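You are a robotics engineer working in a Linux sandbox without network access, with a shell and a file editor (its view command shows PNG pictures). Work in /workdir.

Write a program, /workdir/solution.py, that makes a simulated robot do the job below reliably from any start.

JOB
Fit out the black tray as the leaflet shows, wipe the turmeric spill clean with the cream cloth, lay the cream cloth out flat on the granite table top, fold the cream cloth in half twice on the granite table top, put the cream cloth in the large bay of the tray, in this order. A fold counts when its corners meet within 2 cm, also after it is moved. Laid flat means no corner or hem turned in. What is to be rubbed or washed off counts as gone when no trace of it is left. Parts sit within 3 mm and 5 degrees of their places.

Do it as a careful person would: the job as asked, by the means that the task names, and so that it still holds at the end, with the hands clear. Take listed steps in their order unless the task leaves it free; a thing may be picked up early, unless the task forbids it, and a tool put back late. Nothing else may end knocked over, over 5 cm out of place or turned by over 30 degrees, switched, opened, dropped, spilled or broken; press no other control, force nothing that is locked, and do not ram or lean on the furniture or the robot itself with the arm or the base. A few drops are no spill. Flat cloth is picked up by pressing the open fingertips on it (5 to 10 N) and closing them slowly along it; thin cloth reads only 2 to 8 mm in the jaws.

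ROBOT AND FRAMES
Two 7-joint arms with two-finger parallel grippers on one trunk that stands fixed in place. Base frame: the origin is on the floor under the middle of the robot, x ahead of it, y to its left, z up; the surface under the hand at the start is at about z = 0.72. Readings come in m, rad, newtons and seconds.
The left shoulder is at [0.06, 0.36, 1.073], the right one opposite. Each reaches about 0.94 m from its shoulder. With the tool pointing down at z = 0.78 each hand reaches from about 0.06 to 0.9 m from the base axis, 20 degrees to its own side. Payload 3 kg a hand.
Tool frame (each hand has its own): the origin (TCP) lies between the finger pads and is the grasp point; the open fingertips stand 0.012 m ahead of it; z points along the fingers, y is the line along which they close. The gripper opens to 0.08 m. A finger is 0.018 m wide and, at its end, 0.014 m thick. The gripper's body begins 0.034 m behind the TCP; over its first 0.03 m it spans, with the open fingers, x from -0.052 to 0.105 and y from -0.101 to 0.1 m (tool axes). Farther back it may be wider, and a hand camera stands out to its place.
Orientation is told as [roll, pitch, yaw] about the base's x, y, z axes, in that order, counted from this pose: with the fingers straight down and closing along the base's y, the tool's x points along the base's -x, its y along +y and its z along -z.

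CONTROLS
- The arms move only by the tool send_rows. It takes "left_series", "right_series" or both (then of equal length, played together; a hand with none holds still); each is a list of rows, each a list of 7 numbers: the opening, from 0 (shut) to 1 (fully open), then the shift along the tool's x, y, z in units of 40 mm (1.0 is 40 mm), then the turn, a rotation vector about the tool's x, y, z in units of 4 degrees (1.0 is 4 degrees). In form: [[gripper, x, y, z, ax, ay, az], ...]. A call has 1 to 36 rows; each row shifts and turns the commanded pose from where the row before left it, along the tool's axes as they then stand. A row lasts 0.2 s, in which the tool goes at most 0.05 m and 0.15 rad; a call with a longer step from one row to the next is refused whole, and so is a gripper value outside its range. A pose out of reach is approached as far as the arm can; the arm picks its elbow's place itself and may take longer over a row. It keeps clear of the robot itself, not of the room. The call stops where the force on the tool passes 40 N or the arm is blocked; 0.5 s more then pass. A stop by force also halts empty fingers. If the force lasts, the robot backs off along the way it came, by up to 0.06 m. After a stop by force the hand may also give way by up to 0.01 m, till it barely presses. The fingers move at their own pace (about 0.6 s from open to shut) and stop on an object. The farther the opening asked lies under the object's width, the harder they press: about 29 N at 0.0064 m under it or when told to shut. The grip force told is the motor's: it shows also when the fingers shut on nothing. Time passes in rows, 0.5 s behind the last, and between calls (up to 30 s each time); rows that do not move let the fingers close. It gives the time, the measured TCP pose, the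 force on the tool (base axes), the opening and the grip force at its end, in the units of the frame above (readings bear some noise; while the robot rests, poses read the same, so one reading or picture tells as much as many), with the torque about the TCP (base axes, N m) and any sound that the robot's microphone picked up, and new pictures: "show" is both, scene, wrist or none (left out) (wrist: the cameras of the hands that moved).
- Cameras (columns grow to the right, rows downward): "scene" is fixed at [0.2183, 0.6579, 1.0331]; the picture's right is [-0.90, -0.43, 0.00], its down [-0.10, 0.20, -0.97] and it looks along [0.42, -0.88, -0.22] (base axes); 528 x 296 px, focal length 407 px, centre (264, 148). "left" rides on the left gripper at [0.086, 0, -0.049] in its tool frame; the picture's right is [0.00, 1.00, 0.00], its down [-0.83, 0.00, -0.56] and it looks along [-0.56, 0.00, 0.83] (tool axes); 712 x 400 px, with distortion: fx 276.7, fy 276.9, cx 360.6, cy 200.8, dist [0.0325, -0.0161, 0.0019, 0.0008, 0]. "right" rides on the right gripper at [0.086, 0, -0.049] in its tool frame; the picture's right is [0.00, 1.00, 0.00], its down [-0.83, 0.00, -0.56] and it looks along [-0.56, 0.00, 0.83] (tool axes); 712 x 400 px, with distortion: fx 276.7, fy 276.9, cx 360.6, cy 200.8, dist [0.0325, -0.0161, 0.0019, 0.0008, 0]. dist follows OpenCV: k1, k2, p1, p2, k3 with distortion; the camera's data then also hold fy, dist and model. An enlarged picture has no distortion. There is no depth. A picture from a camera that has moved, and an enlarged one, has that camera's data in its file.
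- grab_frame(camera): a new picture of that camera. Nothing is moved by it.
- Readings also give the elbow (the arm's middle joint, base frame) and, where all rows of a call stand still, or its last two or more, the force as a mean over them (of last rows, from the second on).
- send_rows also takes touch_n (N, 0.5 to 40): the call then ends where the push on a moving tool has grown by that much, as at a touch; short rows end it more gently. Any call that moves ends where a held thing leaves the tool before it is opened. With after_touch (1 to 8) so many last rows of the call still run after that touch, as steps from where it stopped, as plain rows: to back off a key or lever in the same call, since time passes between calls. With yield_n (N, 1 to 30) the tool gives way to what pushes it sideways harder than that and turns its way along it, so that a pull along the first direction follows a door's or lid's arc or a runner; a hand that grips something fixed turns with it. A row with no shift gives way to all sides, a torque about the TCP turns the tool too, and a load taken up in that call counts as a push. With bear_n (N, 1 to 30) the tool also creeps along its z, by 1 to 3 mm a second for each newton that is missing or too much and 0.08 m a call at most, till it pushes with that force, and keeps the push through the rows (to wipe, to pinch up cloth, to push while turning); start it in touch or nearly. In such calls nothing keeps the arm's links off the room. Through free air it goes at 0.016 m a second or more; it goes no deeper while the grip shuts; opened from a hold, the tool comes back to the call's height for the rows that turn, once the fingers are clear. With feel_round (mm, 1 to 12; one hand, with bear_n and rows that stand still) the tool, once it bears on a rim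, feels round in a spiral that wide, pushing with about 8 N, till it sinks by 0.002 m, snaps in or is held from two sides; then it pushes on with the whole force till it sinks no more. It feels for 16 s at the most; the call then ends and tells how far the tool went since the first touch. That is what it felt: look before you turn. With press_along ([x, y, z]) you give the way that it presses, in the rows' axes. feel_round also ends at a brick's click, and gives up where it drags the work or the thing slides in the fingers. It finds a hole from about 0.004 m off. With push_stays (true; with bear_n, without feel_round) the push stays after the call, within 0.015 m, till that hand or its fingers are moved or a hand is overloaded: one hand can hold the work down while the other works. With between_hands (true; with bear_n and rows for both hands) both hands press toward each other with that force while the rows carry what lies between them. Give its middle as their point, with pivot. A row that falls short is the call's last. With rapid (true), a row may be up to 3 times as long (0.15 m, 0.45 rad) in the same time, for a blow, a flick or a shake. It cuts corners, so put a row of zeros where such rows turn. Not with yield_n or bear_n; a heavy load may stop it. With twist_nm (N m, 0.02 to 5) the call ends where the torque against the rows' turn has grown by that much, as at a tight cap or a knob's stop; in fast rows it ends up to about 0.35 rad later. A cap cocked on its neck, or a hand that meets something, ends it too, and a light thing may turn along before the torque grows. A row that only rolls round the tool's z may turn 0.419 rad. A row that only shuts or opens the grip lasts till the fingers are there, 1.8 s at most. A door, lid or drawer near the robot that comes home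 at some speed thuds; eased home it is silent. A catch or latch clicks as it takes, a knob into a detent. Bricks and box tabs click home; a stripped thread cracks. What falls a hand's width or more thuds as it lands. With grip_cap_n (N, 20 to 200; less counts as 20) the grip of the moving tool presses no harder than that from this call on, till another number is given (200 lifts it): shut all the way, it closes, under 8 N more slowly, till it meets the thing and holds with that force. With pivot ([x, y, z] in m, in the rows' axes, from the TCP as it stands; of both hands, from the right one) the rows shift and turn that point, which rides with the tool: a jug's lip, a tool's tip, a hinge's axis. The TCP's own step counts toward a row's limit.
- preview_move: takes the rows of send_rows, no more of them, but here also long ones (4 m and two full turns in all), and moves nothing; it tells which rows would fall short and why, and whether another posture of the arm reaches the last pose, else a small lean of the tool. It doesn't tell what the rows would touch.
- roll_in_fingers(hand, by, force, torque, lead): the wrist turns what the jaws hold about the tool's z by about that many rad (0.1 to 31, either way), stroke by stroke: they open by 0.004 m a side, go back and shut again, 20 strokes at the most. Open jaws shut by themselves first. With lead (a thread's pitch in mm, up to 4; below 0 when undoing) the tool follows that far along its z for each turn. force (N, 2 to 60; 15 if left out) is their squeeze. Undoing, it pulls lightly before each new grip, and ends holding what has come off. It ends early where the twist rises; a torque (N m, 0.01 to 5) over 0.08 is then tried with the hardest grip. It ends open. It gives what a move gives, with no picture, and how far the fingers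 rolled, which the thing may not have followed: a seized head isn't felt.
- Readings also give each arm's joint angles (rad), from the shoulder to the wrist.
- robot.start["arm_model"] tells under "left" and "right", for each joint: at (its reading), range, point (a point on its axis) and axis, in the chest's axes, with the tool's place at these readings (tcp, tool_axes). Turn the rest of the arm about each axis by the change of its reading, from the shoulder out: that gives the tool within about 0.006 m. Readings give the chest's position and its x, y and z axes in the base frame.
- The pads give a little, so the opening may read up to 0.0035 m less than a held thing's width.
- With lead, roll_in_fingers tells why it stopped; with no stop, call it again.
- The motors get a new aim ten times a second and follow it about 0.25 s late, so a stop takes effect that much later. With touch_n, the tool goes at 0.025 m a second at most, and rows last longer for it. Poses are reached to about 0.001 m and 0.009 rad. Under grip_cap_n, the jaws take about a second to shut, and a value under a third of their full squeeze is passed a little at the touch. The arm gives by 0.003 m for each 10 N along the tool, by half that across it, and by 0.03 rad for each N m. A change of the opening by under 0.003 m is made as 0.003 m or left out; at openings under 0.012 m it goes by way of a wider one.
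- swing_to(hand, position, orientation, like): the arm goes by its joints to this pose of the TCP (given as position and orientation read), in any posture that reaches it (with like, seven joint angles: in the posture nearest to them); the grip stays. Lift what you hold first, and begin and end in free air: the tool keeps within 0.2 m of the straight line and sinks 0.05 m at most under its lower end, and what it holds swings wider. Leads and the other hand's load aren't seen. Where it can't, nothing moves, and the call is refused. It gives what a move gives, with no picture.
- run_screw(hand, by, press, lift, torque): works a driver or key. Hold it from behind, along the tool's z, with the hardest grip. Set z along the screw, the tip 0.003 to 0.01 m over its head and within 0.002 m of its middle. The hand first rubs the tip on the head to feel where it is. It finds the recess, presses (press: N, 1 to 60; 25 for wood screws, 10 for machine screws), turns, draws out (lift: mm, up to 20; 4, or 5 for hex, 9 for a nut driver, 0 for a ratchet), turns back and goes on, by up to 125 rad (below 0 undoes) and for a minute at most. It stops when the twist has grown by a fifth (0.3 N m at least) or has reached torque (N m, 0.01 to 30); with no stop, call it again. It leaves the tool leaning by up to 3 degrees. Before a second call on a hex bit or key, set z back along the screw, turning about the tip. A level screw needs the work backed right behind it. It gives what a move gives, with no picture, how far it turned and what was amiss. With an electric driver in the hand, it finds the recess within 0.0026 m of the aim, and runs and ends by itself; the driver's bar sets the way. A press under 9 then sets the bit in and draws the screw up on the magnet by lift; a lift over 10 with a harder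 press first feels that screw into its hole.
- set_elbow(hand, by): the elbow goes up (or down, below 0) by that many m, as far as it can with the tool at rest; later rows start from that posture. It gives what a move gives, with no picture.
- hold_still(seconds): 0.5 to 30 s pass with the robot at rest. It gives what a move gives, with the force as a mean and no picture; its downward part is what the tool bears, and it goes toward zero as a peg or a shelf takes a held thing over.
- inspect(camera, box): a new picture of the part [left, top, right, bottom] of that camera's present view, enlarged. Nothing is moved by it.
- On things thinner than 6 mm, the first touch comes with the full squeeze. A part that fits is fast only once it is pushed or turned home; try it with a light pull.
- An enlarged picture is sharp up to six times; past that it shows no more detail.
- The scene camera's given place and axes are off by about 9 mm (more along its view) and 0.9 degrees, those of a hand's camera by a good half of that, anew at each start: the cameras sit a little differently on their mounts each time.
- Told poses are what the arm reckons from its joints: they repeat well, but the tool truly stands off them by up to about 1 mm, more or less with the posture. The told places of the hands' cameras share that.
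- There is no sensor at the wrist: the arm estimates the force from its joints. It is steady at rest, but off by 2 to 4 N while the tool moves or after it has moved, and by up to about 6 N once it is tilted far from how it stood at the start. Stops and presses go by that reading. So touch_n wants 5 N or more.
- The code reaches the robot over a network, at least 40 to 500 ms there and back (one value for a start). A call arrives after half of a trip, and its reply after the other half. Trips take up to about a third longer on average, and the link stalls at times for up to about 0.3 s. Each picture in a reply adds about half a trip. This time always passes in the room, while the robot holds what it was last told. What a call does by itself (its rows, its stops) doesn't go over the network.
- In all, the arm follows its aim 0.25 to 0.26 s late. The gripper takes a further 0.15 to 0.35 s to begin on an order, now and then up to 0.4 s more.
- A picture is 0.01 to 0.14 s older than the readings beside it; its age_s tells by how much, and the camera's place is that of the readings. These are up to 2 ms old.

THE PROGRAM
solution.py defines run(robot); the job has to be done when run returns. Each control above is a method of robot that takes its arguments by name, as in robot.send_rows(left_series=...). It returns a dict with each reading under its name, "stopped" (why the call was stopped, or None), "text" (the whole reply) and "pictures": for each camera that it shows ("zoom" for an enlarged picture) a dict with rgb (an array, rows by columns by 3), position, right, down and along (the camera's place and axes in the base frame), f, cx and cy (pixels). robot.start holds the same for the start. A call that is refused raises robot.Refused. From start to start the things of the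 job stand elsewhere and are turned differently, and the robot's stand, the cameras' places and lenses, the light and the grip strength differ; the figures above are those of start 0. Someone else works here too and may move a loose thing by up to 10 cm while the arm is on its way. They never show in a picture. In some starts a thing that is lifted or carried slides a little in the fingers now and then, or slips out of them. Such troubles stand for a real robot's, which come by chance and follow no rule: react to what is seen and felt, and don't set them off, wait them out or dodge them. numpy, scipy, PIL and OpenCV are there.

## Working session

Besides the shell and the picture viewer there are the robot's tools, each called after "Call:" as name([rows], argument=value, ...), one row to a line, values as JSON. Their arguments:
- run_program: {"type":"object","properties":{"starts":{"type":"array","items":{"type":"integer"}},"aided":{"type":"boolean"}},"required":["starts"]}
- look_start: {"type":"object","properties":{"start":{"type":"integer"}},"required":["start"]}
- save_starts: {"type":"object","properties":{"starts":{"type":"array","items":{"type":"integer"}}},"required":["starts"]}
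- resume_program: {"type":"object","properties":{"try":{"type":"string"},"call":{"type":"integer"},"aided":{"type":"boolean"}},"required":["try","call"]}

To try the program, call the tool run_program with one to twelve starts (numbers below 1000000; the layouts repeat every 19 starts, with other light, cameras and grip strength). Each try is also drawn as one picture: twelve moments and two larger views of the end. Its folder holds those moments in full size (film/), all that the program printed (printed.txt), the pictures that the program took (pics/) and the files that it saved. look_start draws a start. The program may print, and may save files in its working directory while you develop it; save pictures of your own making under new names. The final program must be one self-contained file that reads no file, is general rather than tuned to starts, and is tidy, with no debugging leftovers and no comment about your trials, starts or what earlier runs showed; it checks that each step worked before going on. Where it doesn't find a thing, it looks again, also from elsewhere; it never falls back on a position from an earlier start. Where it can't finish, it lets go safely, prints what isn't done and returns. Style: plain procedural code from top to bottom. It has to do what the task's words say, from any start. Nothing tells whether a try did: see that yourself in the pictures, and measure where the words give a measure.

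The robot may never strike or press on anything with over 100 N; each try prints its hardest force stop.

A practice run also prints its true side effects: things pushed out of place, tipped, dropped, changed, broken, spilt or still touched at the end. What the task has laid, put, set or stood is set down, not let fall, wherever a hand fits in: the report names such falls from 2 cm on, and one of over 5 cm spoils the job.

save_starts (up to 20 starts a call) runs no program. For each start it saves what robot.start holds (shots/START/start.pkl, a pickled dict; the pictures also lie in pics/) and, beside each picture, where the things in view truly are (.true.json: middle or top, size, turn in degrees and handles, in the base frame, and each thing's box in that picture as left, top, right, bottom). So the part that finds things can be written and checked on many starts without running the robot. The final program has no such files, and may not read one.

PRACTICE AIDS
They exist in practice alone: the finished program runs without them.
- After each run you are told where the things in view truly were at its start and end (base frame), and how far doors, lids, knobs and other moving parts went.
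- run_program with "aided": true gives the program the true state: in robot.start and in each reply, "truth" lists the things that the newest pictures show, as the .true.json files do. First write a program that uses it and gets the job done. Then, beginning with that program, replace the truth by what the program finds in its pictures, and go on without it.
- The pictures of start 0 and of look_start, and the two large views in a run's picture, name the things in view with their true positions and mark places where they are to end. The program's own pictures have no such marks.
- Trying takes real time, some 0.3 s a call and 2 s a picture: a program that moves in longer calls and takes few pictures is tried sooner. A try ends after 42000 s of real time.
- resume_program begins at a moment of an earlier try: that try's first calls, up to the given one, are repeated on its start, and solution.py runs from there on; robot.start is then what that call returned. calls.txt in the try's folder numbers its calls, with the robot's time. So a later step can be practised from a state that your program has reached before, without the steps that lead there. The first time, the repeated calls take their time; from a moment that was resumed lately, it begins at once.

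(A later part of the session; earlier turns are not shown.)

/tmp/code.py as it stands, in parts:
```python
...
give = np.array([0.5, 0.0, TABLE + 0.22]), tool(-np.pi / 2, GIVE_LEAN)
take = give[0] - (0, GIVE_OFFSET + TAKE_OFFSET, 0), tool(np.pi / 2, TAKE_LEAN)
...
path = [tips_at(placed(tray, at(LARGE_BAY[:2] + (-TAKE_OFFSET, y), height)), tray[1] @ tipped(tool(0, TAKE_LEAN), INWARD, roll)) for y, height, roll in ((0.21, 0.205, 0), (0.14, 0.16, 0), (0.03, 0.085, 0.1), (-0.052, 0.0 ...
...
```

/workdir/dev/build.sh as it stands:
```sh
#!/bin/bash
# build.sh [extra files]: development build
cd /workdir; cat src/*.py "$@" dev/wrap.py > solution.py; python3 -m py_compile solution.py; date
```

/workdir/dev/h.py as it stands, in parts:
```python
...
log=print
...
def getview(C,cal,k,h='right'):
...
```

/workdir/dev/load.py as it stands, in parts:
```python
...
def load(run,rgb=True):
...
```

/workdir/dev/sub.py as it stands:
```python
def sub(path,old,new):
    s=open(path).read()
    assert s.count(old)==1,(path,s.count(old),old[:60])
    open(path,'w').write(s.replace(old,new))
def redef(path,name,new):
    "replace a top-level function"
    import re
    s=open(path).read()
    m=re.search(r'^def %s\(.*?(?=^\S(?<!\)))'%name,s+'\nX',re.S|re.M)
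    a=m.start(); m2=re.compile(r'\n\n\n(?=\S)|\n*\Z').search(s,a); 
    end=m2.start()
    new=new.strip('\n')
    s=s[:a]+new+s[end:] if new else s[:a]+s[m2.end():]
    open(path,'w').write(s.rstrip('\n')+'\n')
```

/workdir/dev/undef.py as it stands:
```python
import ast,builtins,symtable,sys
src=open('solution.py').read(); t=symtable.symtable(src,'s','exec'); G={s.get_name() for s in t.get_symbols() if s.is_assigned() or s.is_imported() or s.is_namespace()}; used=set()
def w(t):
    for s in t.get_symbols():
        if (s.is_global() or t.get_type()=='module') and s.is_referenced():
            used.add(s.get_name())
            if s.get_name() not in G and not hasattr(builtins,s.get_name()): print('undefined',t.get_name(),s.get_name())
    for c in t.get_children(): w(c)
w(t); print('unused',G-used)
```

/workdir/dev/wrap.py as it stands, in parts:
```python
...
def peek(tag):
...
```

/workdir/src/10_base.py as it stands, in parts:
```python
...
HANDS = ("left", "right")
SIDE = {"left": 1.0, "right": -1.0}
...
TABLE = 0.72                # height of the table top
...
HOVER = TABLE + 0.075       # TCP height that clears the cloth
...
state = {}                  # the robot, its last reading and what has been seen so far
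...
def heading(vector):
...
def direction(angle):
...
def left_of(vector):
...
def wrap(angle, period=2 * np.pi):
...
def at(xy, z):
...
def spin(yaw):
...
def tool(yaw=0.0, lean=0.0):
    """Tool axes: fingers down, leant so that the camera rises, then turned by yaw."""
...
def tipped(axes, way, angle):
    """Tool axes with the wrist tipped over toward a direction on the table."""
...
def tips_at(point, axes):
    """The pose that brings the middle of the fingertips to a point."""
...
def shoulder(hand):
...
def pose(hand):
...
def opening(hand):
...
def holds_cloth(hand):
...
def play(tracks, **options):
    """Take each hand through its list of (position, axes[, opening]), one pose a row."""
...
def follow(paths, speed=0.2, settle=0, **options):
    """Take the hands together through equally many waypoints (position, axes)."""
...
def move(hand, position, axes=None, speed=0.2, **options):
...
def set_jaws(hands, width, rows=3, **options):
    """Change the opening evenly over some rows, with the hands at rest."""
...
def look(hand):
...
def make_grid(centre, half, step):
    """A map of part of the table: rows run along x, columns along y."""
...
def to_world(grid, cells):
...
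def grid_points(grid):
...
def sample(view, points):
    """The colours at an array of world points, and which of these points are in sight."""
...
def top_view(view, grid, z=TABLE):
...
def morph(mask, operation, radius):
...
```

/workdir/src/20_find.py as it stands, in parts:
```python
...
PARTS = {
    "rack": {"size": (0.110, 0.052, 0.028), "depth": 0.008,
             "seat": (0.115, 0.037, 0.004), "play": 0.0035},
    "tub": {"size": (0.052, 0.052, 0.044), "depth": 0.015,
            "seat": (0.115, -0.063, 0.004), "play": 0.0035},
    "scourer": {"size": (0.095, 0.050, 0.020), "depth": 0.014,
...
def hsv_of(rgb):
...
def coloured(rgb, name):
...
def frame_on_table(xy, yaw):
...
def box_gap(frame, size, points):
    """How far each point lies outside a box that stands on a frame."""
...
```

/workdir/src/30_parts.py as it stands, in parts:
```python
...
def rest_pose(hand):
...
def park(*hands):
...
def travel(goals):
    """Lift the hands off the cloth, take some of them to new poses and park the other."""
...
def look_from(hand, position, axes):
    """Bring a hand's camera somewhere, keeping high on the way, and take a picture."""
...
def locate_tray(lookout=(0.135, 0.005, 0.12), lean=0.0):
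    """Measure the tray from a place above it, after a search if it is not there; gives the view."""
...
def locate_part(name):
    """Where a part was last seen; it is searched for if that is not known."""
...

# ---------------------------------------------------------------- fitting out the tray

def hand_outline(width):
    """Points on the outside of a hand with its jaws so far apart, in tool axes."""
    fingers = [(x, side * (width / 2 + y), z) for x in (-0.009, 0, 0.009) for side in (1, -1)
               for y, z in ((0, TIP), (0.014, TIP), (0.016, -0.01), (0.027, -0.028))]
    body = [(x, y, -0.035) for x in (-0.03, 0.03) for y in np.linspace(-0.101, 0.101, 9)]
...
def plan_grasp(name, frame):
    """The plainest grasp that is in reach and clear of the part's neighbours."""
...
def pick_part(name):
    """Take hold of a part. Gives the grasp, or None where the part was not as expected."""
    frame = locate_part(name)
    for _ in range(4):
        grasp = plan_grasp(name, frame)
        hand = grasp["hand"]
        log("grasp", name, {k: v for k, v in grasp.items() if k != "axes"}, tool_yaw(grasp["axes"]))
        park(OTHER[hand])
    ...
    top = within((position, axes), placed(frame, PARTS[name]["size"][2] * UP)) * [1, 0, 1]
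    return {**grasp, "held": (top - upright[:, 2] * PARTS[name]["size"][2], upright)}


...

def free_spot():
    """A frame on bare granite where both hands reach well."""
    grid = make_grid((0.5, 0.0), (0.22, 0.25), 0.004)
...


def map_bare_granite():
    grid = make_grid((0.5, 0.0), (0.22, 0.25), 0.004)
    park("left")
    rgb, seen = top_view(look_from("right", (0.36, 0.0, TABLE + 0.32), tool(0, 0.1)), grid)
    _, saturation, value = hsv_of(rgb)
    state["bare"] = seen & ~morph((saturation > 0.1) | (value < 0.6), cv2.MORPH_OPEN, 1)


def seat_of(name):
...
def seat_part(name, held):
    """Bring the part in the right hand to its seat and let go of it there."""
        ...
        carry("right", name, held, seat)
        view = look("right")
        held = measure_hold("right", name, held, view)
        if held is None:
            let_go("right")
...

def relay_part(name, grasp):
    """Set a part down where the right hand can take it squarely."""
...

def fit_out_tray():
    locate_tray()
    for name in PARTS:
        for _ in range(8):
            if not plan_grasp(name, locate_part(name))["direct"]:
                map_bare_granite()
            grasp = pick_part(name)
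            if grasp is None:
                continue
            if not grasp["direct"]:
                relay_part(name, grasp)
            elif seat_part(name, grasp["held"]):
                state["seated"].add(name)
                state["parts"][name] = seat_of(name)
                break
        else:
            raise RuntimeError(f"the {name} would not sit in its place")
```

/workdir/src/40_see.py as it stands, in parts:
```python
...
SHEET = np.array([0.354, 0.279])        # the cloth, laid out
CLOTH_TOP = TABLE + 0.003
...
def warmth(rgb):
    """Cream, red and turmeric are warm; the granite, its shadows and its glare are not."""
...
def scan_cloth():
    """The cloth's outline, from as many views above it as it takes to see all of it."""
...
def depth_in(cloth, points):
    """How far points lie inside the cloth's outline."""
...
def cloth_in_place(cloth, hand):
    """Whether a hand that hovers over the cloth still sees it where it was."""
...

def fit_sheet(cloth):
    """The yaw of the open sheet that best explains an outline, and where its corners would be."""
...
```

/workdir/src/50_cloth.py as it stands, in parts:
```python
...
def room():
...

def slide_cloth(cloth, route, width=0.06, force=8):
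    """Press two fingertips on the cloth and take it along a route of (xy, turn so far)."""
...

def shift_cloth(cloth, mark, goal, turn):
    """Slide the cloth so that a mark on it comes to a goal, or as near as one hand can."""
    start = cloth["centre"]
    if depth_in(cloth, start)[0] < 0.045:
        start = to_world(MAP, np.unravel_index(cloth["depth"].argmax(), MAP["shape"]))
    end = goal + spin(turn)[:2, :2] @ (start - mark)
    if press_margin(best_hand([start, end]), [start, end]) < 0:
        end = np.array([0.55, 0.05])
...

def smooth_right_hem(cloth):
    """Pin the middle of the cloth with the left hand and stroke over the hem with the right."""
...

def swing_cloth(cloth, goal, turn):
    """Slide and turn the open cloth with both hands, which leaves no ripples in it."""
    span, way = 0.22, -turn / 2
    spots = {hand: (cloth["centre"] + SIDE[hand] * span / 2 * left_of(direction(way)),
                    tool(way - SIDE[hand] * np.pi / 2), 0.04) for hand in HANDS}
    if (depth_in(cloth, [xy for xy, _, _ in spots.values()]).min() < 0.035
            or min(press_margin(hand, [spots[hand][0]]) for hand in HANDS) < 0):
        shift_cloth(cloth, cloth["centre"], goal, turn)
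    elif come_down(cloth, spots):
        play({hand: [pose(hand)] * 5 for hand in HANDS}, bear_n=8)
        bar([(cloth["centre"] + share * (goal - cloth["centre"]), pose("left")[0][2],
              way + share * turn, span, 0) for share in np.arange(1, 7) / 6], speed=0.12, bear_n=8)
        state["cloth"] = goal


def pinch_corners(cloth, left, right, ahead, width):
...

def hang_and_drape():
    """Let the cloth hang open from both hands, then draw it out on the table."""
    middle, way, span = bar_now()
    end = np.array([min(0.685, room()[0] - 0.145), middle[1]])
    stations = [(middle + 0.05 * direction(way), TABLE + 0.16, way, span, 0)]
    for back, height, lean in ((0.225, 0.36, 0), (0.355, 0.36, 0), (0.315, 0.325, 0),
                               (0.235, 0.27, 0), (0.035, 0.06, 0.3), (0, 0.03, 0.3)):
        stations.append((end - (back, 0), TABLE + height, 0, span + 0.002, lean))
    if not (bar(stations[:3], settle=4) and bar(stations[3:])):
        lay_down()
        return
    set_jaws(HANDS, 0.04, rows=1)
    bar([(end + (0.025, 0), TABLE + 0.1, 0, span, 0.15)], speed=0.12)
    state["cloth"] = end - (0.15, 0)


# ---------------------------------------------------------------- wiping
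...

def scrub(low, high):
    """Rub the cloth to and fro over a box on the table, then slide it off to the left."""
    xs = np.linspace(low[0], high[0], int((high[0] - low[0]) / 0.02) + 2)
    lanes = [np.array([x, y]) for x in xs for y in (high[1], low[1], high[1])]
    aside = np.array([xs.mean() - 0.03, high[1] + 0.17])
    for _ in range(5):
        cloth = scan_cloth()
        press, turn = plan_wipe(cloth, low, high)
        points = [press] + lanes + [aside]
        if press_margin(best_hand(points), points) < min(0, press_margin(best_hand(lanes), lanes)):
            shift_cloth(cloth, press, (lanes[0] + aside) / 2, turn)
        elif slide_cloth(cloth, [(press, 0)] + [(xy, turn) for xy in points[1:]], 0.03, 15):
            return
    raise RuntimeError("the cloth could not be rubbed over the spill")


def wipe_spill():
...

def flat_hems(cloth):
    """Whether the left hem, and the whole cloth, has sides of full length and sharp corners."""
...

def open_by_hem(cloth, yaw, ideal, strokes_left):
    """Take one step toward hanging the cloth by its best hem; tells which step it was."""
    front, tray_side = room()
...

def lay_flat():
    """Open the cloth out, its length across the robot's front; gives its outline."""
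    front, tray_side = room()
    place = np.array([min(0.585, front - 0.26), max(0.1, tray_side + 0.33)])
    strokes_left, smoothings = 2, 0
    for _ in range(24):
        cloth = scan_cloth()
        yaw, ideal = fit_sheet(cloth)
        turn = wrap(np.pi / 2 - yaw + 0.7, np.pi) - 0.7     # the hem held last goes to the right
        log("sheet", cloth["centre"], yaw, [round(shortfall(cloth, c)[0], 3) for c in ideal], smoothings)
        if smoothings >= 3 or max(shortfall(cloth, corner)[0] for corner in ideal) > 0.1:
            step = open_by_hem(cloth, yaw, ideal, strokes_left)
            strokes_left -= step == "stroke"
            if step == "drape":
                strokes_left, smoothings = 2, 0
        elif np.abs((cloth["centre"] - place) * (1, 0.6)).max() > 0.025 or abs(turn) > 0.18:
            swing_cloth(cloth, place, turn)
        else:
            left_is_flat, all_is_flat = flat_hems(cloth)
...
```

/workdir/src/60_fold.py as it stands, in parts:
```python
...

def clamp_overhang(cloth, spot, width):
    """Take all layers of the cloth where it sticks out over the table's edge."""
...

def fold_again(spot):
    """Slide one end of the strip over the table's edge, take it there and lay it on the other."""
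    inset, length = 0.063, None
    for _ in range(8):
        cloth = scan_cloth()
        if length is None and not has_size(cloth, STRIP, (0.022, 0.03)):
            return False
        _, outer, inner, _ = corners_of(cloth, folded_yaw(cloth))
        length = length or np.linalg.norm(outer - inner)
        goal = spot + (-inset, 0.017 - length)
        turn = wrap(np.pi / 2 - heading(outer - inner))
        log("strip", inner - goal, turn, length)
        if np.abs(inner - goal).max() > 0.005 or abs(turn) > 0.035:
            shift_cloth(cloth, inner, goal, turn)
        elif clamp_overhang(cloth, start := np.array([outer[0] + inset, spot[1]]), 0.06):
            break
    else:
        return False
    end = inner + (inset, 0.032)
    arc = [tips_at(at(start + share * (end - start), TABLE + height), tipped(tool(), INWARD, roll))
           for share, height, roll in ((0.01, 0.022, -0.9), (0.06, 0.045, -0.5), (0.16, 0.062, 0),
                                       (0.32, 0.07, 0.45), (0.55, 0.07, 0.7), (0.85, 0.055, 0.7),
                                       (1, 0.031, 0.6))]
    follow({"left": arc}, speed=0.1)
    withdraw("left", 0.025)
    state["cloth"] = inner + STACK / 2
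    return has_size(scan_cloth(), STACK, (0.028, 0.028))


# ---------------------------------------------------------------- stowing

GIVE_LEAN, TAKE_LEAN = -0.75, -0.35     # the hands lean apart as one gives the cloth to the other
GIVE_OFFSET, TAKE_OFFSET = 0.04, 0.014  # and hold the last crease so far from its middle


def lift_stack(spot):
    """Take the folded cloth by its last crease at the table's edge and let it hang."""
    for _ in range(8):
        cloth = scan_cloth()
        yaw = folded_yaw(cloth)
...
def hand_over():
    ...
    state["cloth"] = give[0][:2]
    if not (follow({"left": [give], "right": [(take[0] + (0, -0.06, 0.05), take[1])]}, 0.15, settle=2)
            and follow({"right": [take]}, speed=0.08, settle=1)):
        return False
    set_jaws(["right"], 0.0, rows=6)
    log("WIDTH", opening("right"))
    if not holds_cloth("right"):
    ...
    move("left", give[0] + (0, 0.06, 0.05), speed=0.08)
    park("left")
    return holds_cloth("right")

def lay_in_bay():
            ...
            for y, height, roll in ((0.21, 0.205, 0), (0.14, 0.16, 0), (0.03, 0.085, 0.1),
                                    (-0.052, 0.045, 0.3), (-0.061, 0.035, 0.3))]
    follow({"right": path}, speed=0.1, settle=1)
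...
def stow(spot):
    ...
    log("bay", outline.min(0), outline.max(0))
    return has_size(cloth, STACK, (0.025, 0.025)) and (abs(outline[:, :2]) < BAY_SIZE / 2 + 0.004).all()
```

Call:
resume_program(try="068_start1", call=207, aided=true)

```text
start 1: the program ran to its end; ended at 526 s after 48 calls; force stops 0; side effects: none; picture: runs/072_start1/film.png
truly, at the start (base frame, m): yellow rack middle [0.654, -0.241, 0.734], turned 118.0 degrees; white soap tub middle [0.707, 0.032, 0.742], turned -92.0 degrees; green scourer middle [0.743, -0.107, 0.73], turned -44.0 degrees; cream cloth middle [0.601, 0.231, 0.725], its own corners [[0.607, 0.264, 0.725], [0.416, 0.141, 0.724], [0.528, 0.255, 0.722], [0.79, 0.32, 0.721]], 57% lying open; turmeric spill middle [0.59, -0.1, 0.72], turned -90.0 degrees; granite table top top [0.65, -0.1, 0.72], turned -90.0 degrees; large bay of the tray top [0.602, -0.435, 0.724], turned -90.0 degrees; black tray middle [0.645, -0.435, 0.733], turned -90.0 degrees
truly, at the end (base frame, m): yellow rack middle [0.761, -0.4, 0.738], turned 90.0 degrees; white soap tub middle [0.76, -0.5, 0.746], turned -80.0 degrees; green scourer middle [0.761, -0.399, 0.762], turned -90.0 degrees; cream cloth middle [0.601, -0.336, 0.737], its own corners [[0.657, -0.224, 0.73], [0.66, -0.183, 0.721], [0.559, -0.486, 0.76], [0.603, -0.474, 0.725]], 33% lying open; granite table top top [0.65, -0.1, 0.72], turned -90.0 degrees; large bay of the tray top [0.602, -0.436, 0.724], turned -90.0 degrees; black tray middle [0.645, -0.436, 0.733], turned -90.0 degrees
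```

```bash
cd /workdir; python3 dev/sv.py 13 | tail -16; grep -E "^(stack|WIDTH)" runs/072*/log.txt
```

```text
01:48
#6 [[1, 10, 0], [8, -1, -1], [-6, -3, 1], [-4, -5, -1]] 16
#12 [[-10, -2, 0], [-3, 8, -1], [5, -4, 1], [7, -2, -1]] 17
#14 [[-10, -2, 0], [-3, 8, -1], [5, -4, 1], [7, -2, -1]] 17
#20 [[-2, -10, 0], [-8, 1, -1], [6, 3, 1], [4, 5, -1]] 16
#22 [[-2, -10, 0], [-8, 1, -1], [6, 3, 1], [4, 5, -1]] 16
#28 [[6, -9, -3], [-2, 31, -18], [-6, -19, 16], [2, -4, 4]] 61
#29 [[6, -8, -3], [-4, 30, -18], [-4, -18, 15], [2, -4, 5]] 58
#31 [[6, -10, -2], [-2, 29, -16], [-6, -15, 14], [2, -5, 5]] 53
#33 [[24, -11, 3], [18, 28, -12], [-30, -9, 9], [-14, -8, 0]] 64
#36 [[22, -28, -85], [70, -16, -93], [-50, 14, 97], [-42, 28, 82]] 226
#37 [[22, -28, -86], [70, -16, -94], [-50, 14, 96], [-42, 28, 82]] 226
#40 [[25, 43, -84], [48, 80, -93], [-45, -51, 92], [-27, -72, 85]] 246
#42 [[32, 111, -22], [38, 153, -32], [-48, -131, 34], [-21, -134, 20]] 304
#44 [[32, 117, 2], [35, 158, -7], [-48, -143, 8], [-19, -133, -3]] 313
#48 [[37, 118, -4], [40, 159, -13], [-61, -144, 26], [-17, -132, -9]] 322
stack [ 0.0989 -0.1488] 1.1083721844688137
stack [ 0.0039 -0.001 ] 0.024645850233334876
WIDTH 0.0049
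```

View /workdir/view/a.png

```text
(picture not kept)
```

```bash
cd /workdir; python3 dev/resume.py runs/068_start1/state_stowed.pkl "$(cat /tmp/common.py)
lift(); over(dx=-0.018,dz=0.008); bay()"
```

```text
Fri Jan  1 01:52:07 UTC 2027
```

Call:
resume_program(try="068_start1", call=207, aided=true)

```text
start 1: the program ran to its end; ended at 476 s after 23 calls; force stops 0; side effects: none; picture: runs/073_start1/film.png
truly, at the start (base frame, m): yellow rack middle [0.654, -0.241, 0.734], turned 118.0 degrees; white soap tub middle [0.707, 0.032, 0.742], turned -92.0 degrees; green scourer middle [0.743, -0.107, 0.73], turned -44.0 degrees; cream cloth middle [0.601, 0.231, 0.725], its own corners [[0.607, 0.264, 0.725], [0.416, 0.141, 0.724], [0.528, 0.255, 0.722], [0.79, 0.32, 0.721]], 57% lying open; turmeric spill middle [0.59, -0.1, 0.72], turned -90.0 degrees; granite table top top [0.65, -0.1, 0.72], turned -90.0 degrees; large bay of the tray top [0.602, -0.435, 0.724], turned -90.0 degrees; black tray middle [0.645, -0.435, 0.733], turned -90.0 degrees
truly, at the end (base frame, m): yellow rack middle [0.761, -0.4, 0.738], turned 90.0 degrees; white soap tub middle [0.76, -0.5, 0.746], turned -80.0 degrees; green scourer middle [0.761, -0.399, 0.762], turned -90.0 degrees; cream cloth middle [0.607, -0.445, 0.735], its own corners [[0.659, -0.358, 0.725], [0.66, -0.37, 0.725], [0.653, -0.336, 0.727], [0.647, -0.34, 0.725]], 26% lying open; granite table top top [0.65, -0.1, 0.72], turned -90.0 degrees; large bay of the tray top [0.602, -0.436, 0.724], turned -90.0 degrees; black tray middle [0.645, -0.436, 0.733], turned -90.0 degrees
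```

```bash
cd /workdir; python3 dev/sv.py 10 | tail -16
```

```text
02:04
#3 [[0, 3, 5], [13, -11, 6], [-15, 9, -3], [1, -1, -8]] 36
#4 [[0, 2, 5], [13, -11, 6], [-15, 10, -4], [2, -2, -7]] 36
#6 [[0, 3, 5], [13, -11, 6], [-15, 10, -4], [1, -1, -7]] 36
#8 [[2, 2, 4], [12, -10, 6], [-14, 8, -4], [0, 0, -7]] 33
#11 [[10, 7, 6], [28, -9, 11], [-31, 1, -9], [-6, 2, -8]] 63
#12 [[9, 8, 6], [28, -10, 10], [-31, 0, -9], [-6, 2, -8]] 63
#15 [[7, -10, 5], [-3, -26, 13], [-2, 24, -10], [-3, 12, -7]] 55
#17 [[8, -10, 2], [6, -20, 6], [-4, 18, -4], [-9, 10, -4]] 41
#19 [[4, -7, 0], [5, -18, 0], [-2, 15, 1], [-8, 11, 0]] 34
#23 [[4, -7, 0], [5, -19, 0], [-2, 15, 2], [-8, 11, 0]] 35
```

View /workdir/view/a.png

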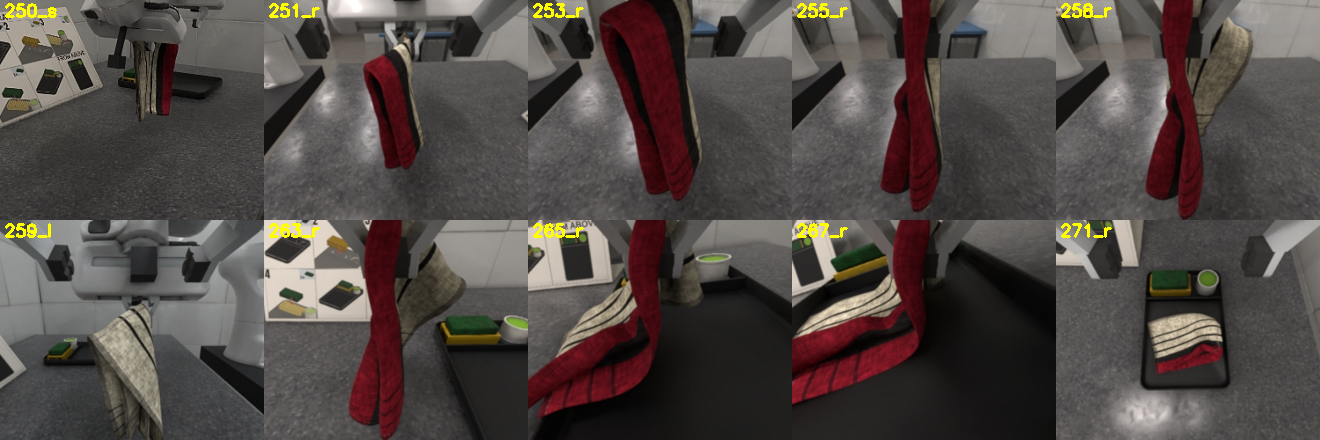

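```bash
cd /workdir; cp -r src src_068; python3 - <<'E'
import sys; sys.path.insert(0,'dev')
from sub import *
P='src/50_cloth.py'
redef(P,'smooth_right_hem','')
redef(P,'hang_and_drape','''
def hang_and_drape():
    """Let the cloth hang open from both hands, then draw it out on the table, held hem first."""
    middle, way, span = bar_now()
    top = np.array([min(0.75, room()[0] - 0.08), middle[1]])
    stations = [(middle + 0.08 * direction(way), TABLE + 0.16, way, span, 0)]
    for back, height, lean in ((0.04, 0.36, 0), (0, 0.36, 0), (0.04, 0.325, 0), (0.12, 0.27, 0),
                               (0.31, 0.06, 0.5), (0.345, 0.04, 0.5), (0.345, 0.1, 0.25)):
        stations.append((top - (back, 0), TABLE + height, 0, span + 0.002, lean))
    if bar(stations[:3], settle=4) and bar(stations[3:-1], settle=1):
        set_jaws(HANDS, 0.05, rows=1)
        bar(stations[-1:], speed=0.12)
        state["cloth"] = top - (0.2, 0)
    else:
        lay_down()
''')
redef(P,'swing_cloth','''
def swing_cloth(cloth, goal, turn):
    """Turn the open cloth where there is room and slide it to a goal, with both hands."""
    span, way = 0.22, -turn / 2
    spots = {hand: (cloth["centre"] + SIDE[hand] * span / 2 * left_of(direction(way)),
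                    tool(way - SIDE[hand] * np.pi / 2), 0.04) for hand in HANDS}
    if (depth_in(cloth, [xy for xy, _, _ in spots.values()]).min() < 0.035
            or min(press_margin(hand, [spots[hand][0]]) for hand in HANDS) < 0):
        shift_cloth(cloth, cloth["centre"], goal, turn)
    elif come_down(cloth, spots):
        play({hand: [pose(hand)] * 5 for hand in HANDS}, bear_n=8)
        bar([(cloth["centre"] + share * (goal - cloth["centre"]), pose("left")[0][2],
              way + share * turn, span, 0) for share in np.arange(1, 7) / 6], speed=0.12, bear_n=8)
        state["cloth"] = goal
'''.replace('Turn the open cloth where there is room and slide it to a goal, with both hands.','Slide and turn the open cloth with both hands, which leaves no ripples in it.'))
sub(P,'''def slide_cloth(cloth, route, width=0.06, force=8):''','''def within_reach(hand, point):
    home = shoulder(hand)[:2]
    return home + (point - home) * min(1, 0.775 / np.linalg.norm(point - home))


def slide_cloth(cloth, route, width=0.06, force=8):''')
redef(P,'scrub','''
def scrub(low, high):
    """Rub the cloth to and fro over a box on the table, then slide it off to the left."""
    xs = np.linspace(low[0], high[0], int((high[0] - low[0]) / 0.02) + 2)
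    lanes = [np.array([x, y]) for x in xs for y in (high[1], low[1], high[1])]
    hand = "left" if press_margin("left", lanes) > 0 else best_hand(lanes)
    aside = within_reach(hand, np.array([0.56, high[1] + 0.17]))
    for _ in range(5):
        cloth = scan_cloth()
        press, turn = plan_wipe(cloth, low, high)
        if press_margin(hand, [press]) < 0:
            shift_cloth(cloth, press, (lanes[0] + aside) / 2, turn)
        elif slide_cloth(cloth, [(press, 0)] + [(xy, turn) for xy in lanes + [aside]], 0.03, 15):
            return
    raise RuntimeError("the cloth could not be rubbed over the spill")
''')
redef(P,'flat_hems','''
def work_place():
    """Where the open cloth can be turned right round."""
    front, tray_side = room()
    return np.array([min(0.585, front - 0.26), max(0.1, tray_side + 0.28)])


def lies_flat(cloth, yaw):
    """Whether the cloth shows sides of full length and four sharp corners."""
    corners = corners_of(cloth, yaw)
    sides = np.linalg.norm(corners - np.roll(corners, -1, axis=0), axis=1)
    log("flat", np.round(1000 * (sides - np.tile(SHEET, 2))), (sides > 0.15).all() and np.round([1000 * bluntness(cloth, c) for c in corners]), corners.round(3).tolist())
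    return ((sides > np.tile(SHEET, 2) - 0.018).all()
            and max(bluntness(cloth, corner) for corner in corners) < 0.008)
''')
redef(P,'open_by_hem','''
def open_by_hem(cloth, yaw, ideal, may_stroke, shunned):
    """Take one step toward hanging the cloth by its best hem, rather not the one that faces
    a shunned way. Tells which step it was and how far it turned the cloth."""
    front, tray_side = room()
    corners = corners_of(cloth, yaw)
    lacks = [shortfall(cloth, corner) for corner in ideal]
    turns = [wrap(np.pi / 2 - heading(ideal[i - 1] - ideal[i])) for i in range(4)]
    right = min(range(4), key=lambda i: max(lacks[i - 1][0], lacks[i][0], 0.02)
                + 0.04 * (i % 2) + 0.002 * abs(turns[i]))
    hem, turn = (ideal[right - 1] + ideal[right]) / 2, turns[right]
    goal = np.array([min(0.47, front - 0.375), max(0.04, tray_side + 0.24)])
    depth, way = max(lacks[right - 1], lacks[right], key=lambda lack: lack[0])
    wide_open = max(lack for lack, _ in lacks) < 0.1
    if depth > 0.035 and may_stroke and has_room(outermost(cloth["outline"], way, 0.012)):
        stroke_open(cloth, way, min(depth + 0.01, 0.1))
        return "stroke"
    if abs(turn) > (0.35 if wide_open else 1.7):
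        swing_cloth(cloth, work_place(), np.clip(turn, -1.75, 1.75))
    elif np.abs((hem - goal) * (1, 0.5)).max() > 0.025 or abs(turn) > 0.35:
        if wide_open:
            swing_cloth(cloth, goal + spin(turn)[:2, :2] @ (cloth["centre"] - hem), turn)
        else:
            shift_cloth(cloth, hem, goal, turn)
    elif pinch_corners(cloth, *spread_apart(corners[right - 1], corners[right]), 0.028, 0.045):
        hang_and_drape()
        return "drape"
    return None
'''.replace(', shunned):','):').replace('''best hem, rather not the one that faces
    a shunned way. Tells which step it was and how far it turned the cloth.''','best hem; tells which step it was.'))
redef(P,'lay_flat','''
def lay_flat():
    """Open the cloth out, its length across the robot's front; gives its outline."""
    strokes = 0
    for _ in range(24):
        cloth = scan_cloth()
        yaw, ideal = fit_sheet(cloth)
        turn = wrap(np.pi / 2 - yaw + 0.3, np.pi) - 0.3
        log("sheet", cloth["centre"], yaw, [round(shortfall(cloth, c)[0], 3) for c in ideal], strokes)
        if not lies_flat(cloth, yaw):
            step = open_by_hem(cloth, yaw, ideal, strokes < 2)
            strokes = 0 if step == "drape" else strokes + (step == "stroke")
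        elif np.abs((cloth["centre"] - work_place()) * (1, 0.6)).max() > 0.025 or abs(turn) > 0.18:
            swing_cloth(cloth, work_place(), turn)
        else:
            return cloth
    raise RuntimeError("the cloth would not lie flat")
''')
P='src/30_parts.py'
redef(P,'fit_out_tray','''
def fit_out_tray():
    locate_tray()
    for name in PARTS:
        for _ in range(8):
            grasp = pick_part(name)
            if grasp is None:
                continue
            if not grasp["direct"]:
                relay_part(name, grasp)
            elif seat_part(name, grasp["held"]):
                state["seated"].add(name)
                state["parts"][name] = seat_of(name)
                break
        else:
            raise RuntimeError(f"the {name} would not sit in its place")
''')
sub(P,'''    frame = locate_part(name)
    for _ in range(4):
        grasp = plan_grasp(name, frame)
        hand = grasp["hand"]
''','''    frame, bare = locate_part(name), None
    for _ in range(4):
        grasp = plan_grasp(name, frame)
        hand = grasp["hand"]
        if bare is None and not grasp["direct"]:
            bare = map_bare_granite()
''')
sub(P,'''return {**grasp, "held":''','''return {**grasp, "bare": bare, "held":''')
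redef(P,'free_spot','''
def free_spot(bare):
    """A frame on bare granite where both hands reach well."""
    points = np.dstack([grid_points(RELAY_AREA), np.full(RELAY_AREA["shape"], TABLE)])
    for name, frame in state["parts"].items():
        if frame is not None:
            bare = bare & (box_gap(frame, PARTS[name]["size"], points) > 0.005)
    space = ndimage.distance_transform_edt(np.pad(bare, 1))[1:-1, 1:-1] * RELAY_AREA["step"]
    cost = np.linalg.norm(points[..., :2] - (0.55, 0.0), axis=2) + 10 * np.maximum(0, 0.085 - space)
    return frame_on_table(points.reshape(-1, 3)[cost.argmin()], 0.0)
''')
redef(P,'map_bare_granite','''
def map_bare_granite():
    park("left")
    rgb, seen = top_view(look_from("right", (0.36, 0.0, TABLE + 0.32), tool(0, 0.1)), RELAY_AREA)
    _, saturation, value = hsv_of(rgb)
    return seen & ~morph((saturation > 0.1) | (value < 0.6), cv2.MORPH_OPEN, 1)
''')
sub(P,'free_spot()\n','free_spot(grasp["bare"])\n')
sub(P,'''fitting out the tray

''','''fitting out the tray

RELAY_AREA = make_grid((0.5, 0.0), (0.22, 0.25), 0.004)


''')
P='src/60_fold.py'
redef(P,'clamp_overhang','''
def reach_edge(cloth, spot, width, other_hand):
    """Bring the open left jaws round the cloth where it sticks out over the table's edge."""
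    position, axes, state["grip"]["left"] = clamp_pose(spot, width)
    outside = position - at(0.055 * INWARD, 0)
    return (travel({"left": (at(outside, TABLE + 0.1), axes), "right": other_hand})
            and cloth_in_place(cloth, "left") and move("left", outside, axes)
            and move("left", position, axes, speed=0.08, settle=1))


def clamp(spot, width):
    """Shut the left jaws on all layers of the cloth; the upper finger stays where it is."""
    play({"left": [clamp_pose(spot, width * max(0, 1 - row / 7)) for row in range(1, 11)]})
    log("WIDTH", opening("left"))
    return holds_cloth("left")


def leave_edge(spot, width):
    """Take the empty left hand back out from under the cloth and up."""
    if pose("left")[0][2] < HOVER:
        position, axes, state["grip"]["left"] = clamp_pose(spot - 0.055 * INWARD, width)
        follow({"left": [(position, axes), (at(position, TABLE + 0.1), axes)]}, speed=0.08)
''')
redef(P,'fold_again','''
def fold_again(spot):
    """Slide one end of the strip over the table's edge, take it there and lay it on the other."""
    inset, length = 0.063, None
    for _ in range(8):
        cloth = scan_cloth()
        if length is None and not has_size(cloth, STRIP, (0.022, 0.03)):
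            return False
        _, outer, inner, _ = corners_of(cloth, folded_yaw(cloth))
        length = length or np.linalg.norm(outer - inner)
        goal = spot + (-inset, 0.017 - length)
        turn = wrap(np.pi / 2 - heading(outer - inner))
        log("strip", inner - goal, turn, length)
        if np.abs(inner - goal).max() > 0.005 or abs(turn) > 0.035:
            shift_cloth(cloth, inner, goal, turn)
            continue
        start = np.array([outer[0] + inset, spot[1]])
        if reach_edge(cloth, start, 0.06, (at(inner + (0.02, -0.15), TABLE + 0.2), tool(0, 0.4))):
            # The right camera watches how far the closing jaws draw the strip in.
            drawn = -spot_hem("right", inner)
            if clamp(start, 0.06):
                drawn += spot_hem("right", inner)
                break
        leave_edge(start, 0.06)
    else:
        return False
    log("drawn", drawn)
    park("right")
    end = inner + (inset, 0.031 + 2 * drawn)
    arc = [tips_at(at(start + share * (end - start), TABLE + height), tipped(tool(), INWARD, roll))
           for share, height, roll in ((0.01, 0.022, -0.9), (0.06, 0.045, -0.5), (0.16, 0.062, 0),
                                       (0.32, 0.07, 0.45), (0.55, 0.07, 0.7), (0.85, 0.055, 0.7),
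                                       (1, 0.031, 0.6))]
    follow({"left": arc}, speed=0.1)
    peek("arc")
    withdraw("left", 0.025)
    state["cloth"] = inner + STACK / 2
    return has_size(scan_cloth(), STACK, (0.028, 0.028))
''')
sub(P,'''            shift_cloth(cloth, mark, goal, turn)
        elif clamp_overhang(cloth, start := np.array([mark[0], spot[1]]), 0.07):
            break
''','''            shift_cloth(cloth, mark, goal, turn)
            continue
        start = np.array([mark[0], spot[1]])
        if reach_edge(cloth, start, 0.07, rest_pose("right")) and clamp(start, 0.07):
            break
        leave_edge(start, 0.07)
''')
sub(P,'''    if not (follow({"left": [give], "right": [(take[0] + (0, -0.06, 0.05), take[1])]}, 0.15, settle=2)
            and follow({"right": [take]}, speed=0.08, settle=1)):
        return False
    set_jaws(["right"], 0.0, rows=6)
''','''    if not follow({"left": [give], "right": [(take[0] + (0, -0.06, 0.05), take[1])]}, 0.15, settle=4):
        return False
    swung = spot_red_edge("right", give[0] - (0, 0.095, 0))
    log("swung", swung)
    move("right", take[0] + (0.55 * swung, 0, 0), take[1], speed=0.08, settle=1)
    peek("around")
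    set_jaws(["right"], 0.0, rows=6)
''')
sub(P,'''    park("left")
    return holds''','''    look("right")
    park("left")
    return holds''')
sub(P,"(-0.052, 0.045, 0.3), (-0.061, 0.035, 0.3)","(-0.044, 0.045, 0.3), (-0.053, 0.035, 0.3)")
sub(P,"BAY_SIZE / 2 + 0.004","BAY_SIZE / 2 + 0.01")
sub(P,'    peek("around")\n','')
P='src/40_see.py'
sub(P,'''def fit_sheet(cloth):''','''def spot_hem(hand, corner):
    """The y at which a hand's camera shows the right-hand hem that runs ahead from a corner."""
    grid = make_grid(corner + (0.025, 0), (0.012, 0.04), 0.0005)
    warm = warmth(top_view(look(hand), grid, CLOTH_TOP)[0]).mean(0)
    return to_world(grid, (0, np.sum(warm < (2 * warm[0] + warm[-1]) / 3)))[1]


def spot_red_edge(hand, place):
    """How far in x the top of the hanging cloth's red edge has swung away from a place."""
    x, z = np.meshgrid(np.arange(-0.08, 0.08, 0.001), np.arange(-0.09, 0.04, 0.001))
    rgb, seen = sample(look(hand), place + np.dstack([x, 0 * x, z]))
    red = morph(coloured(rgb, "red") & seen, cv2.MORPH_OPEN, 1)
    log("redtop", z[red].max(initial=-1))
    return x[red & (z > z[red].max() - 0.03)].mean() if red.any() else 0.0


def fit_sheet(cloth):''')
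E
python3 dev/undef.py; cat > /tmp/t.py <<'E'
exec(open('dev/h.py').read())
S=pickle.load(open('runs/068_start1/state_stowed.pkl','rb')); state.update(S); cal={h:(S['mount'][h],S['grey'][h]) for h in HANDS}
C=load('runs/073_start1')
v=getview(C,cal,4,'right'); look=lambda h:v
print(spot_red_edge('right',np.array([0.5,-0.095,0.94])))
E
python3 /tmp/t.py; cat dev/load.py | head -30
```

```text
unused set()
redtop 0.023000000000000104
-0.02562228654124453
import pickle,glob,cv2,os,re,numpy as np
def load(run,rgb=True):
    d=run if os.path.isdir(run) else 'runs/'+run
    C=[]
    with open(d+'/calls.pkl','rb') as f:
        while True:
            try: C.append(pickle.load(f))
            except EOFError: break
    for cam in ('left','right','scene','zoom'):
        fs=sorted(glob.glob(f'{d}/pics/*_{cam}.png'),key=lambda f:int(os.path.basename(f).split('_')[0]))
        ps=[c[2]['pictures'][cam] for c in C if cam in c[2]['pictures']]
        if len(fs)!=len(ps): fs=fs[len(fs)-len(ps):] if len(fs)>len(ps) else [None]*(len(ps)-len(fs))+fs
        for f,p in zip(fs,ps):
            p['file']=f
            if rgb and f: p['rgb']=cv2.imread(f)[...,::-1].copy()
    return C
def truths(C):
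    T={}
    for c in C:
        for x in c[2].get('truth') or []: T[x['name']]=x
    return T
```

```bash
cd /workdir; sed -i 's/tray_side + 0.28)/tray_side + 0.3)/' src/50_cloth.py; dev/build.sh
```

```text
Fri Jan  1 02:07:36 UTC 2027
```

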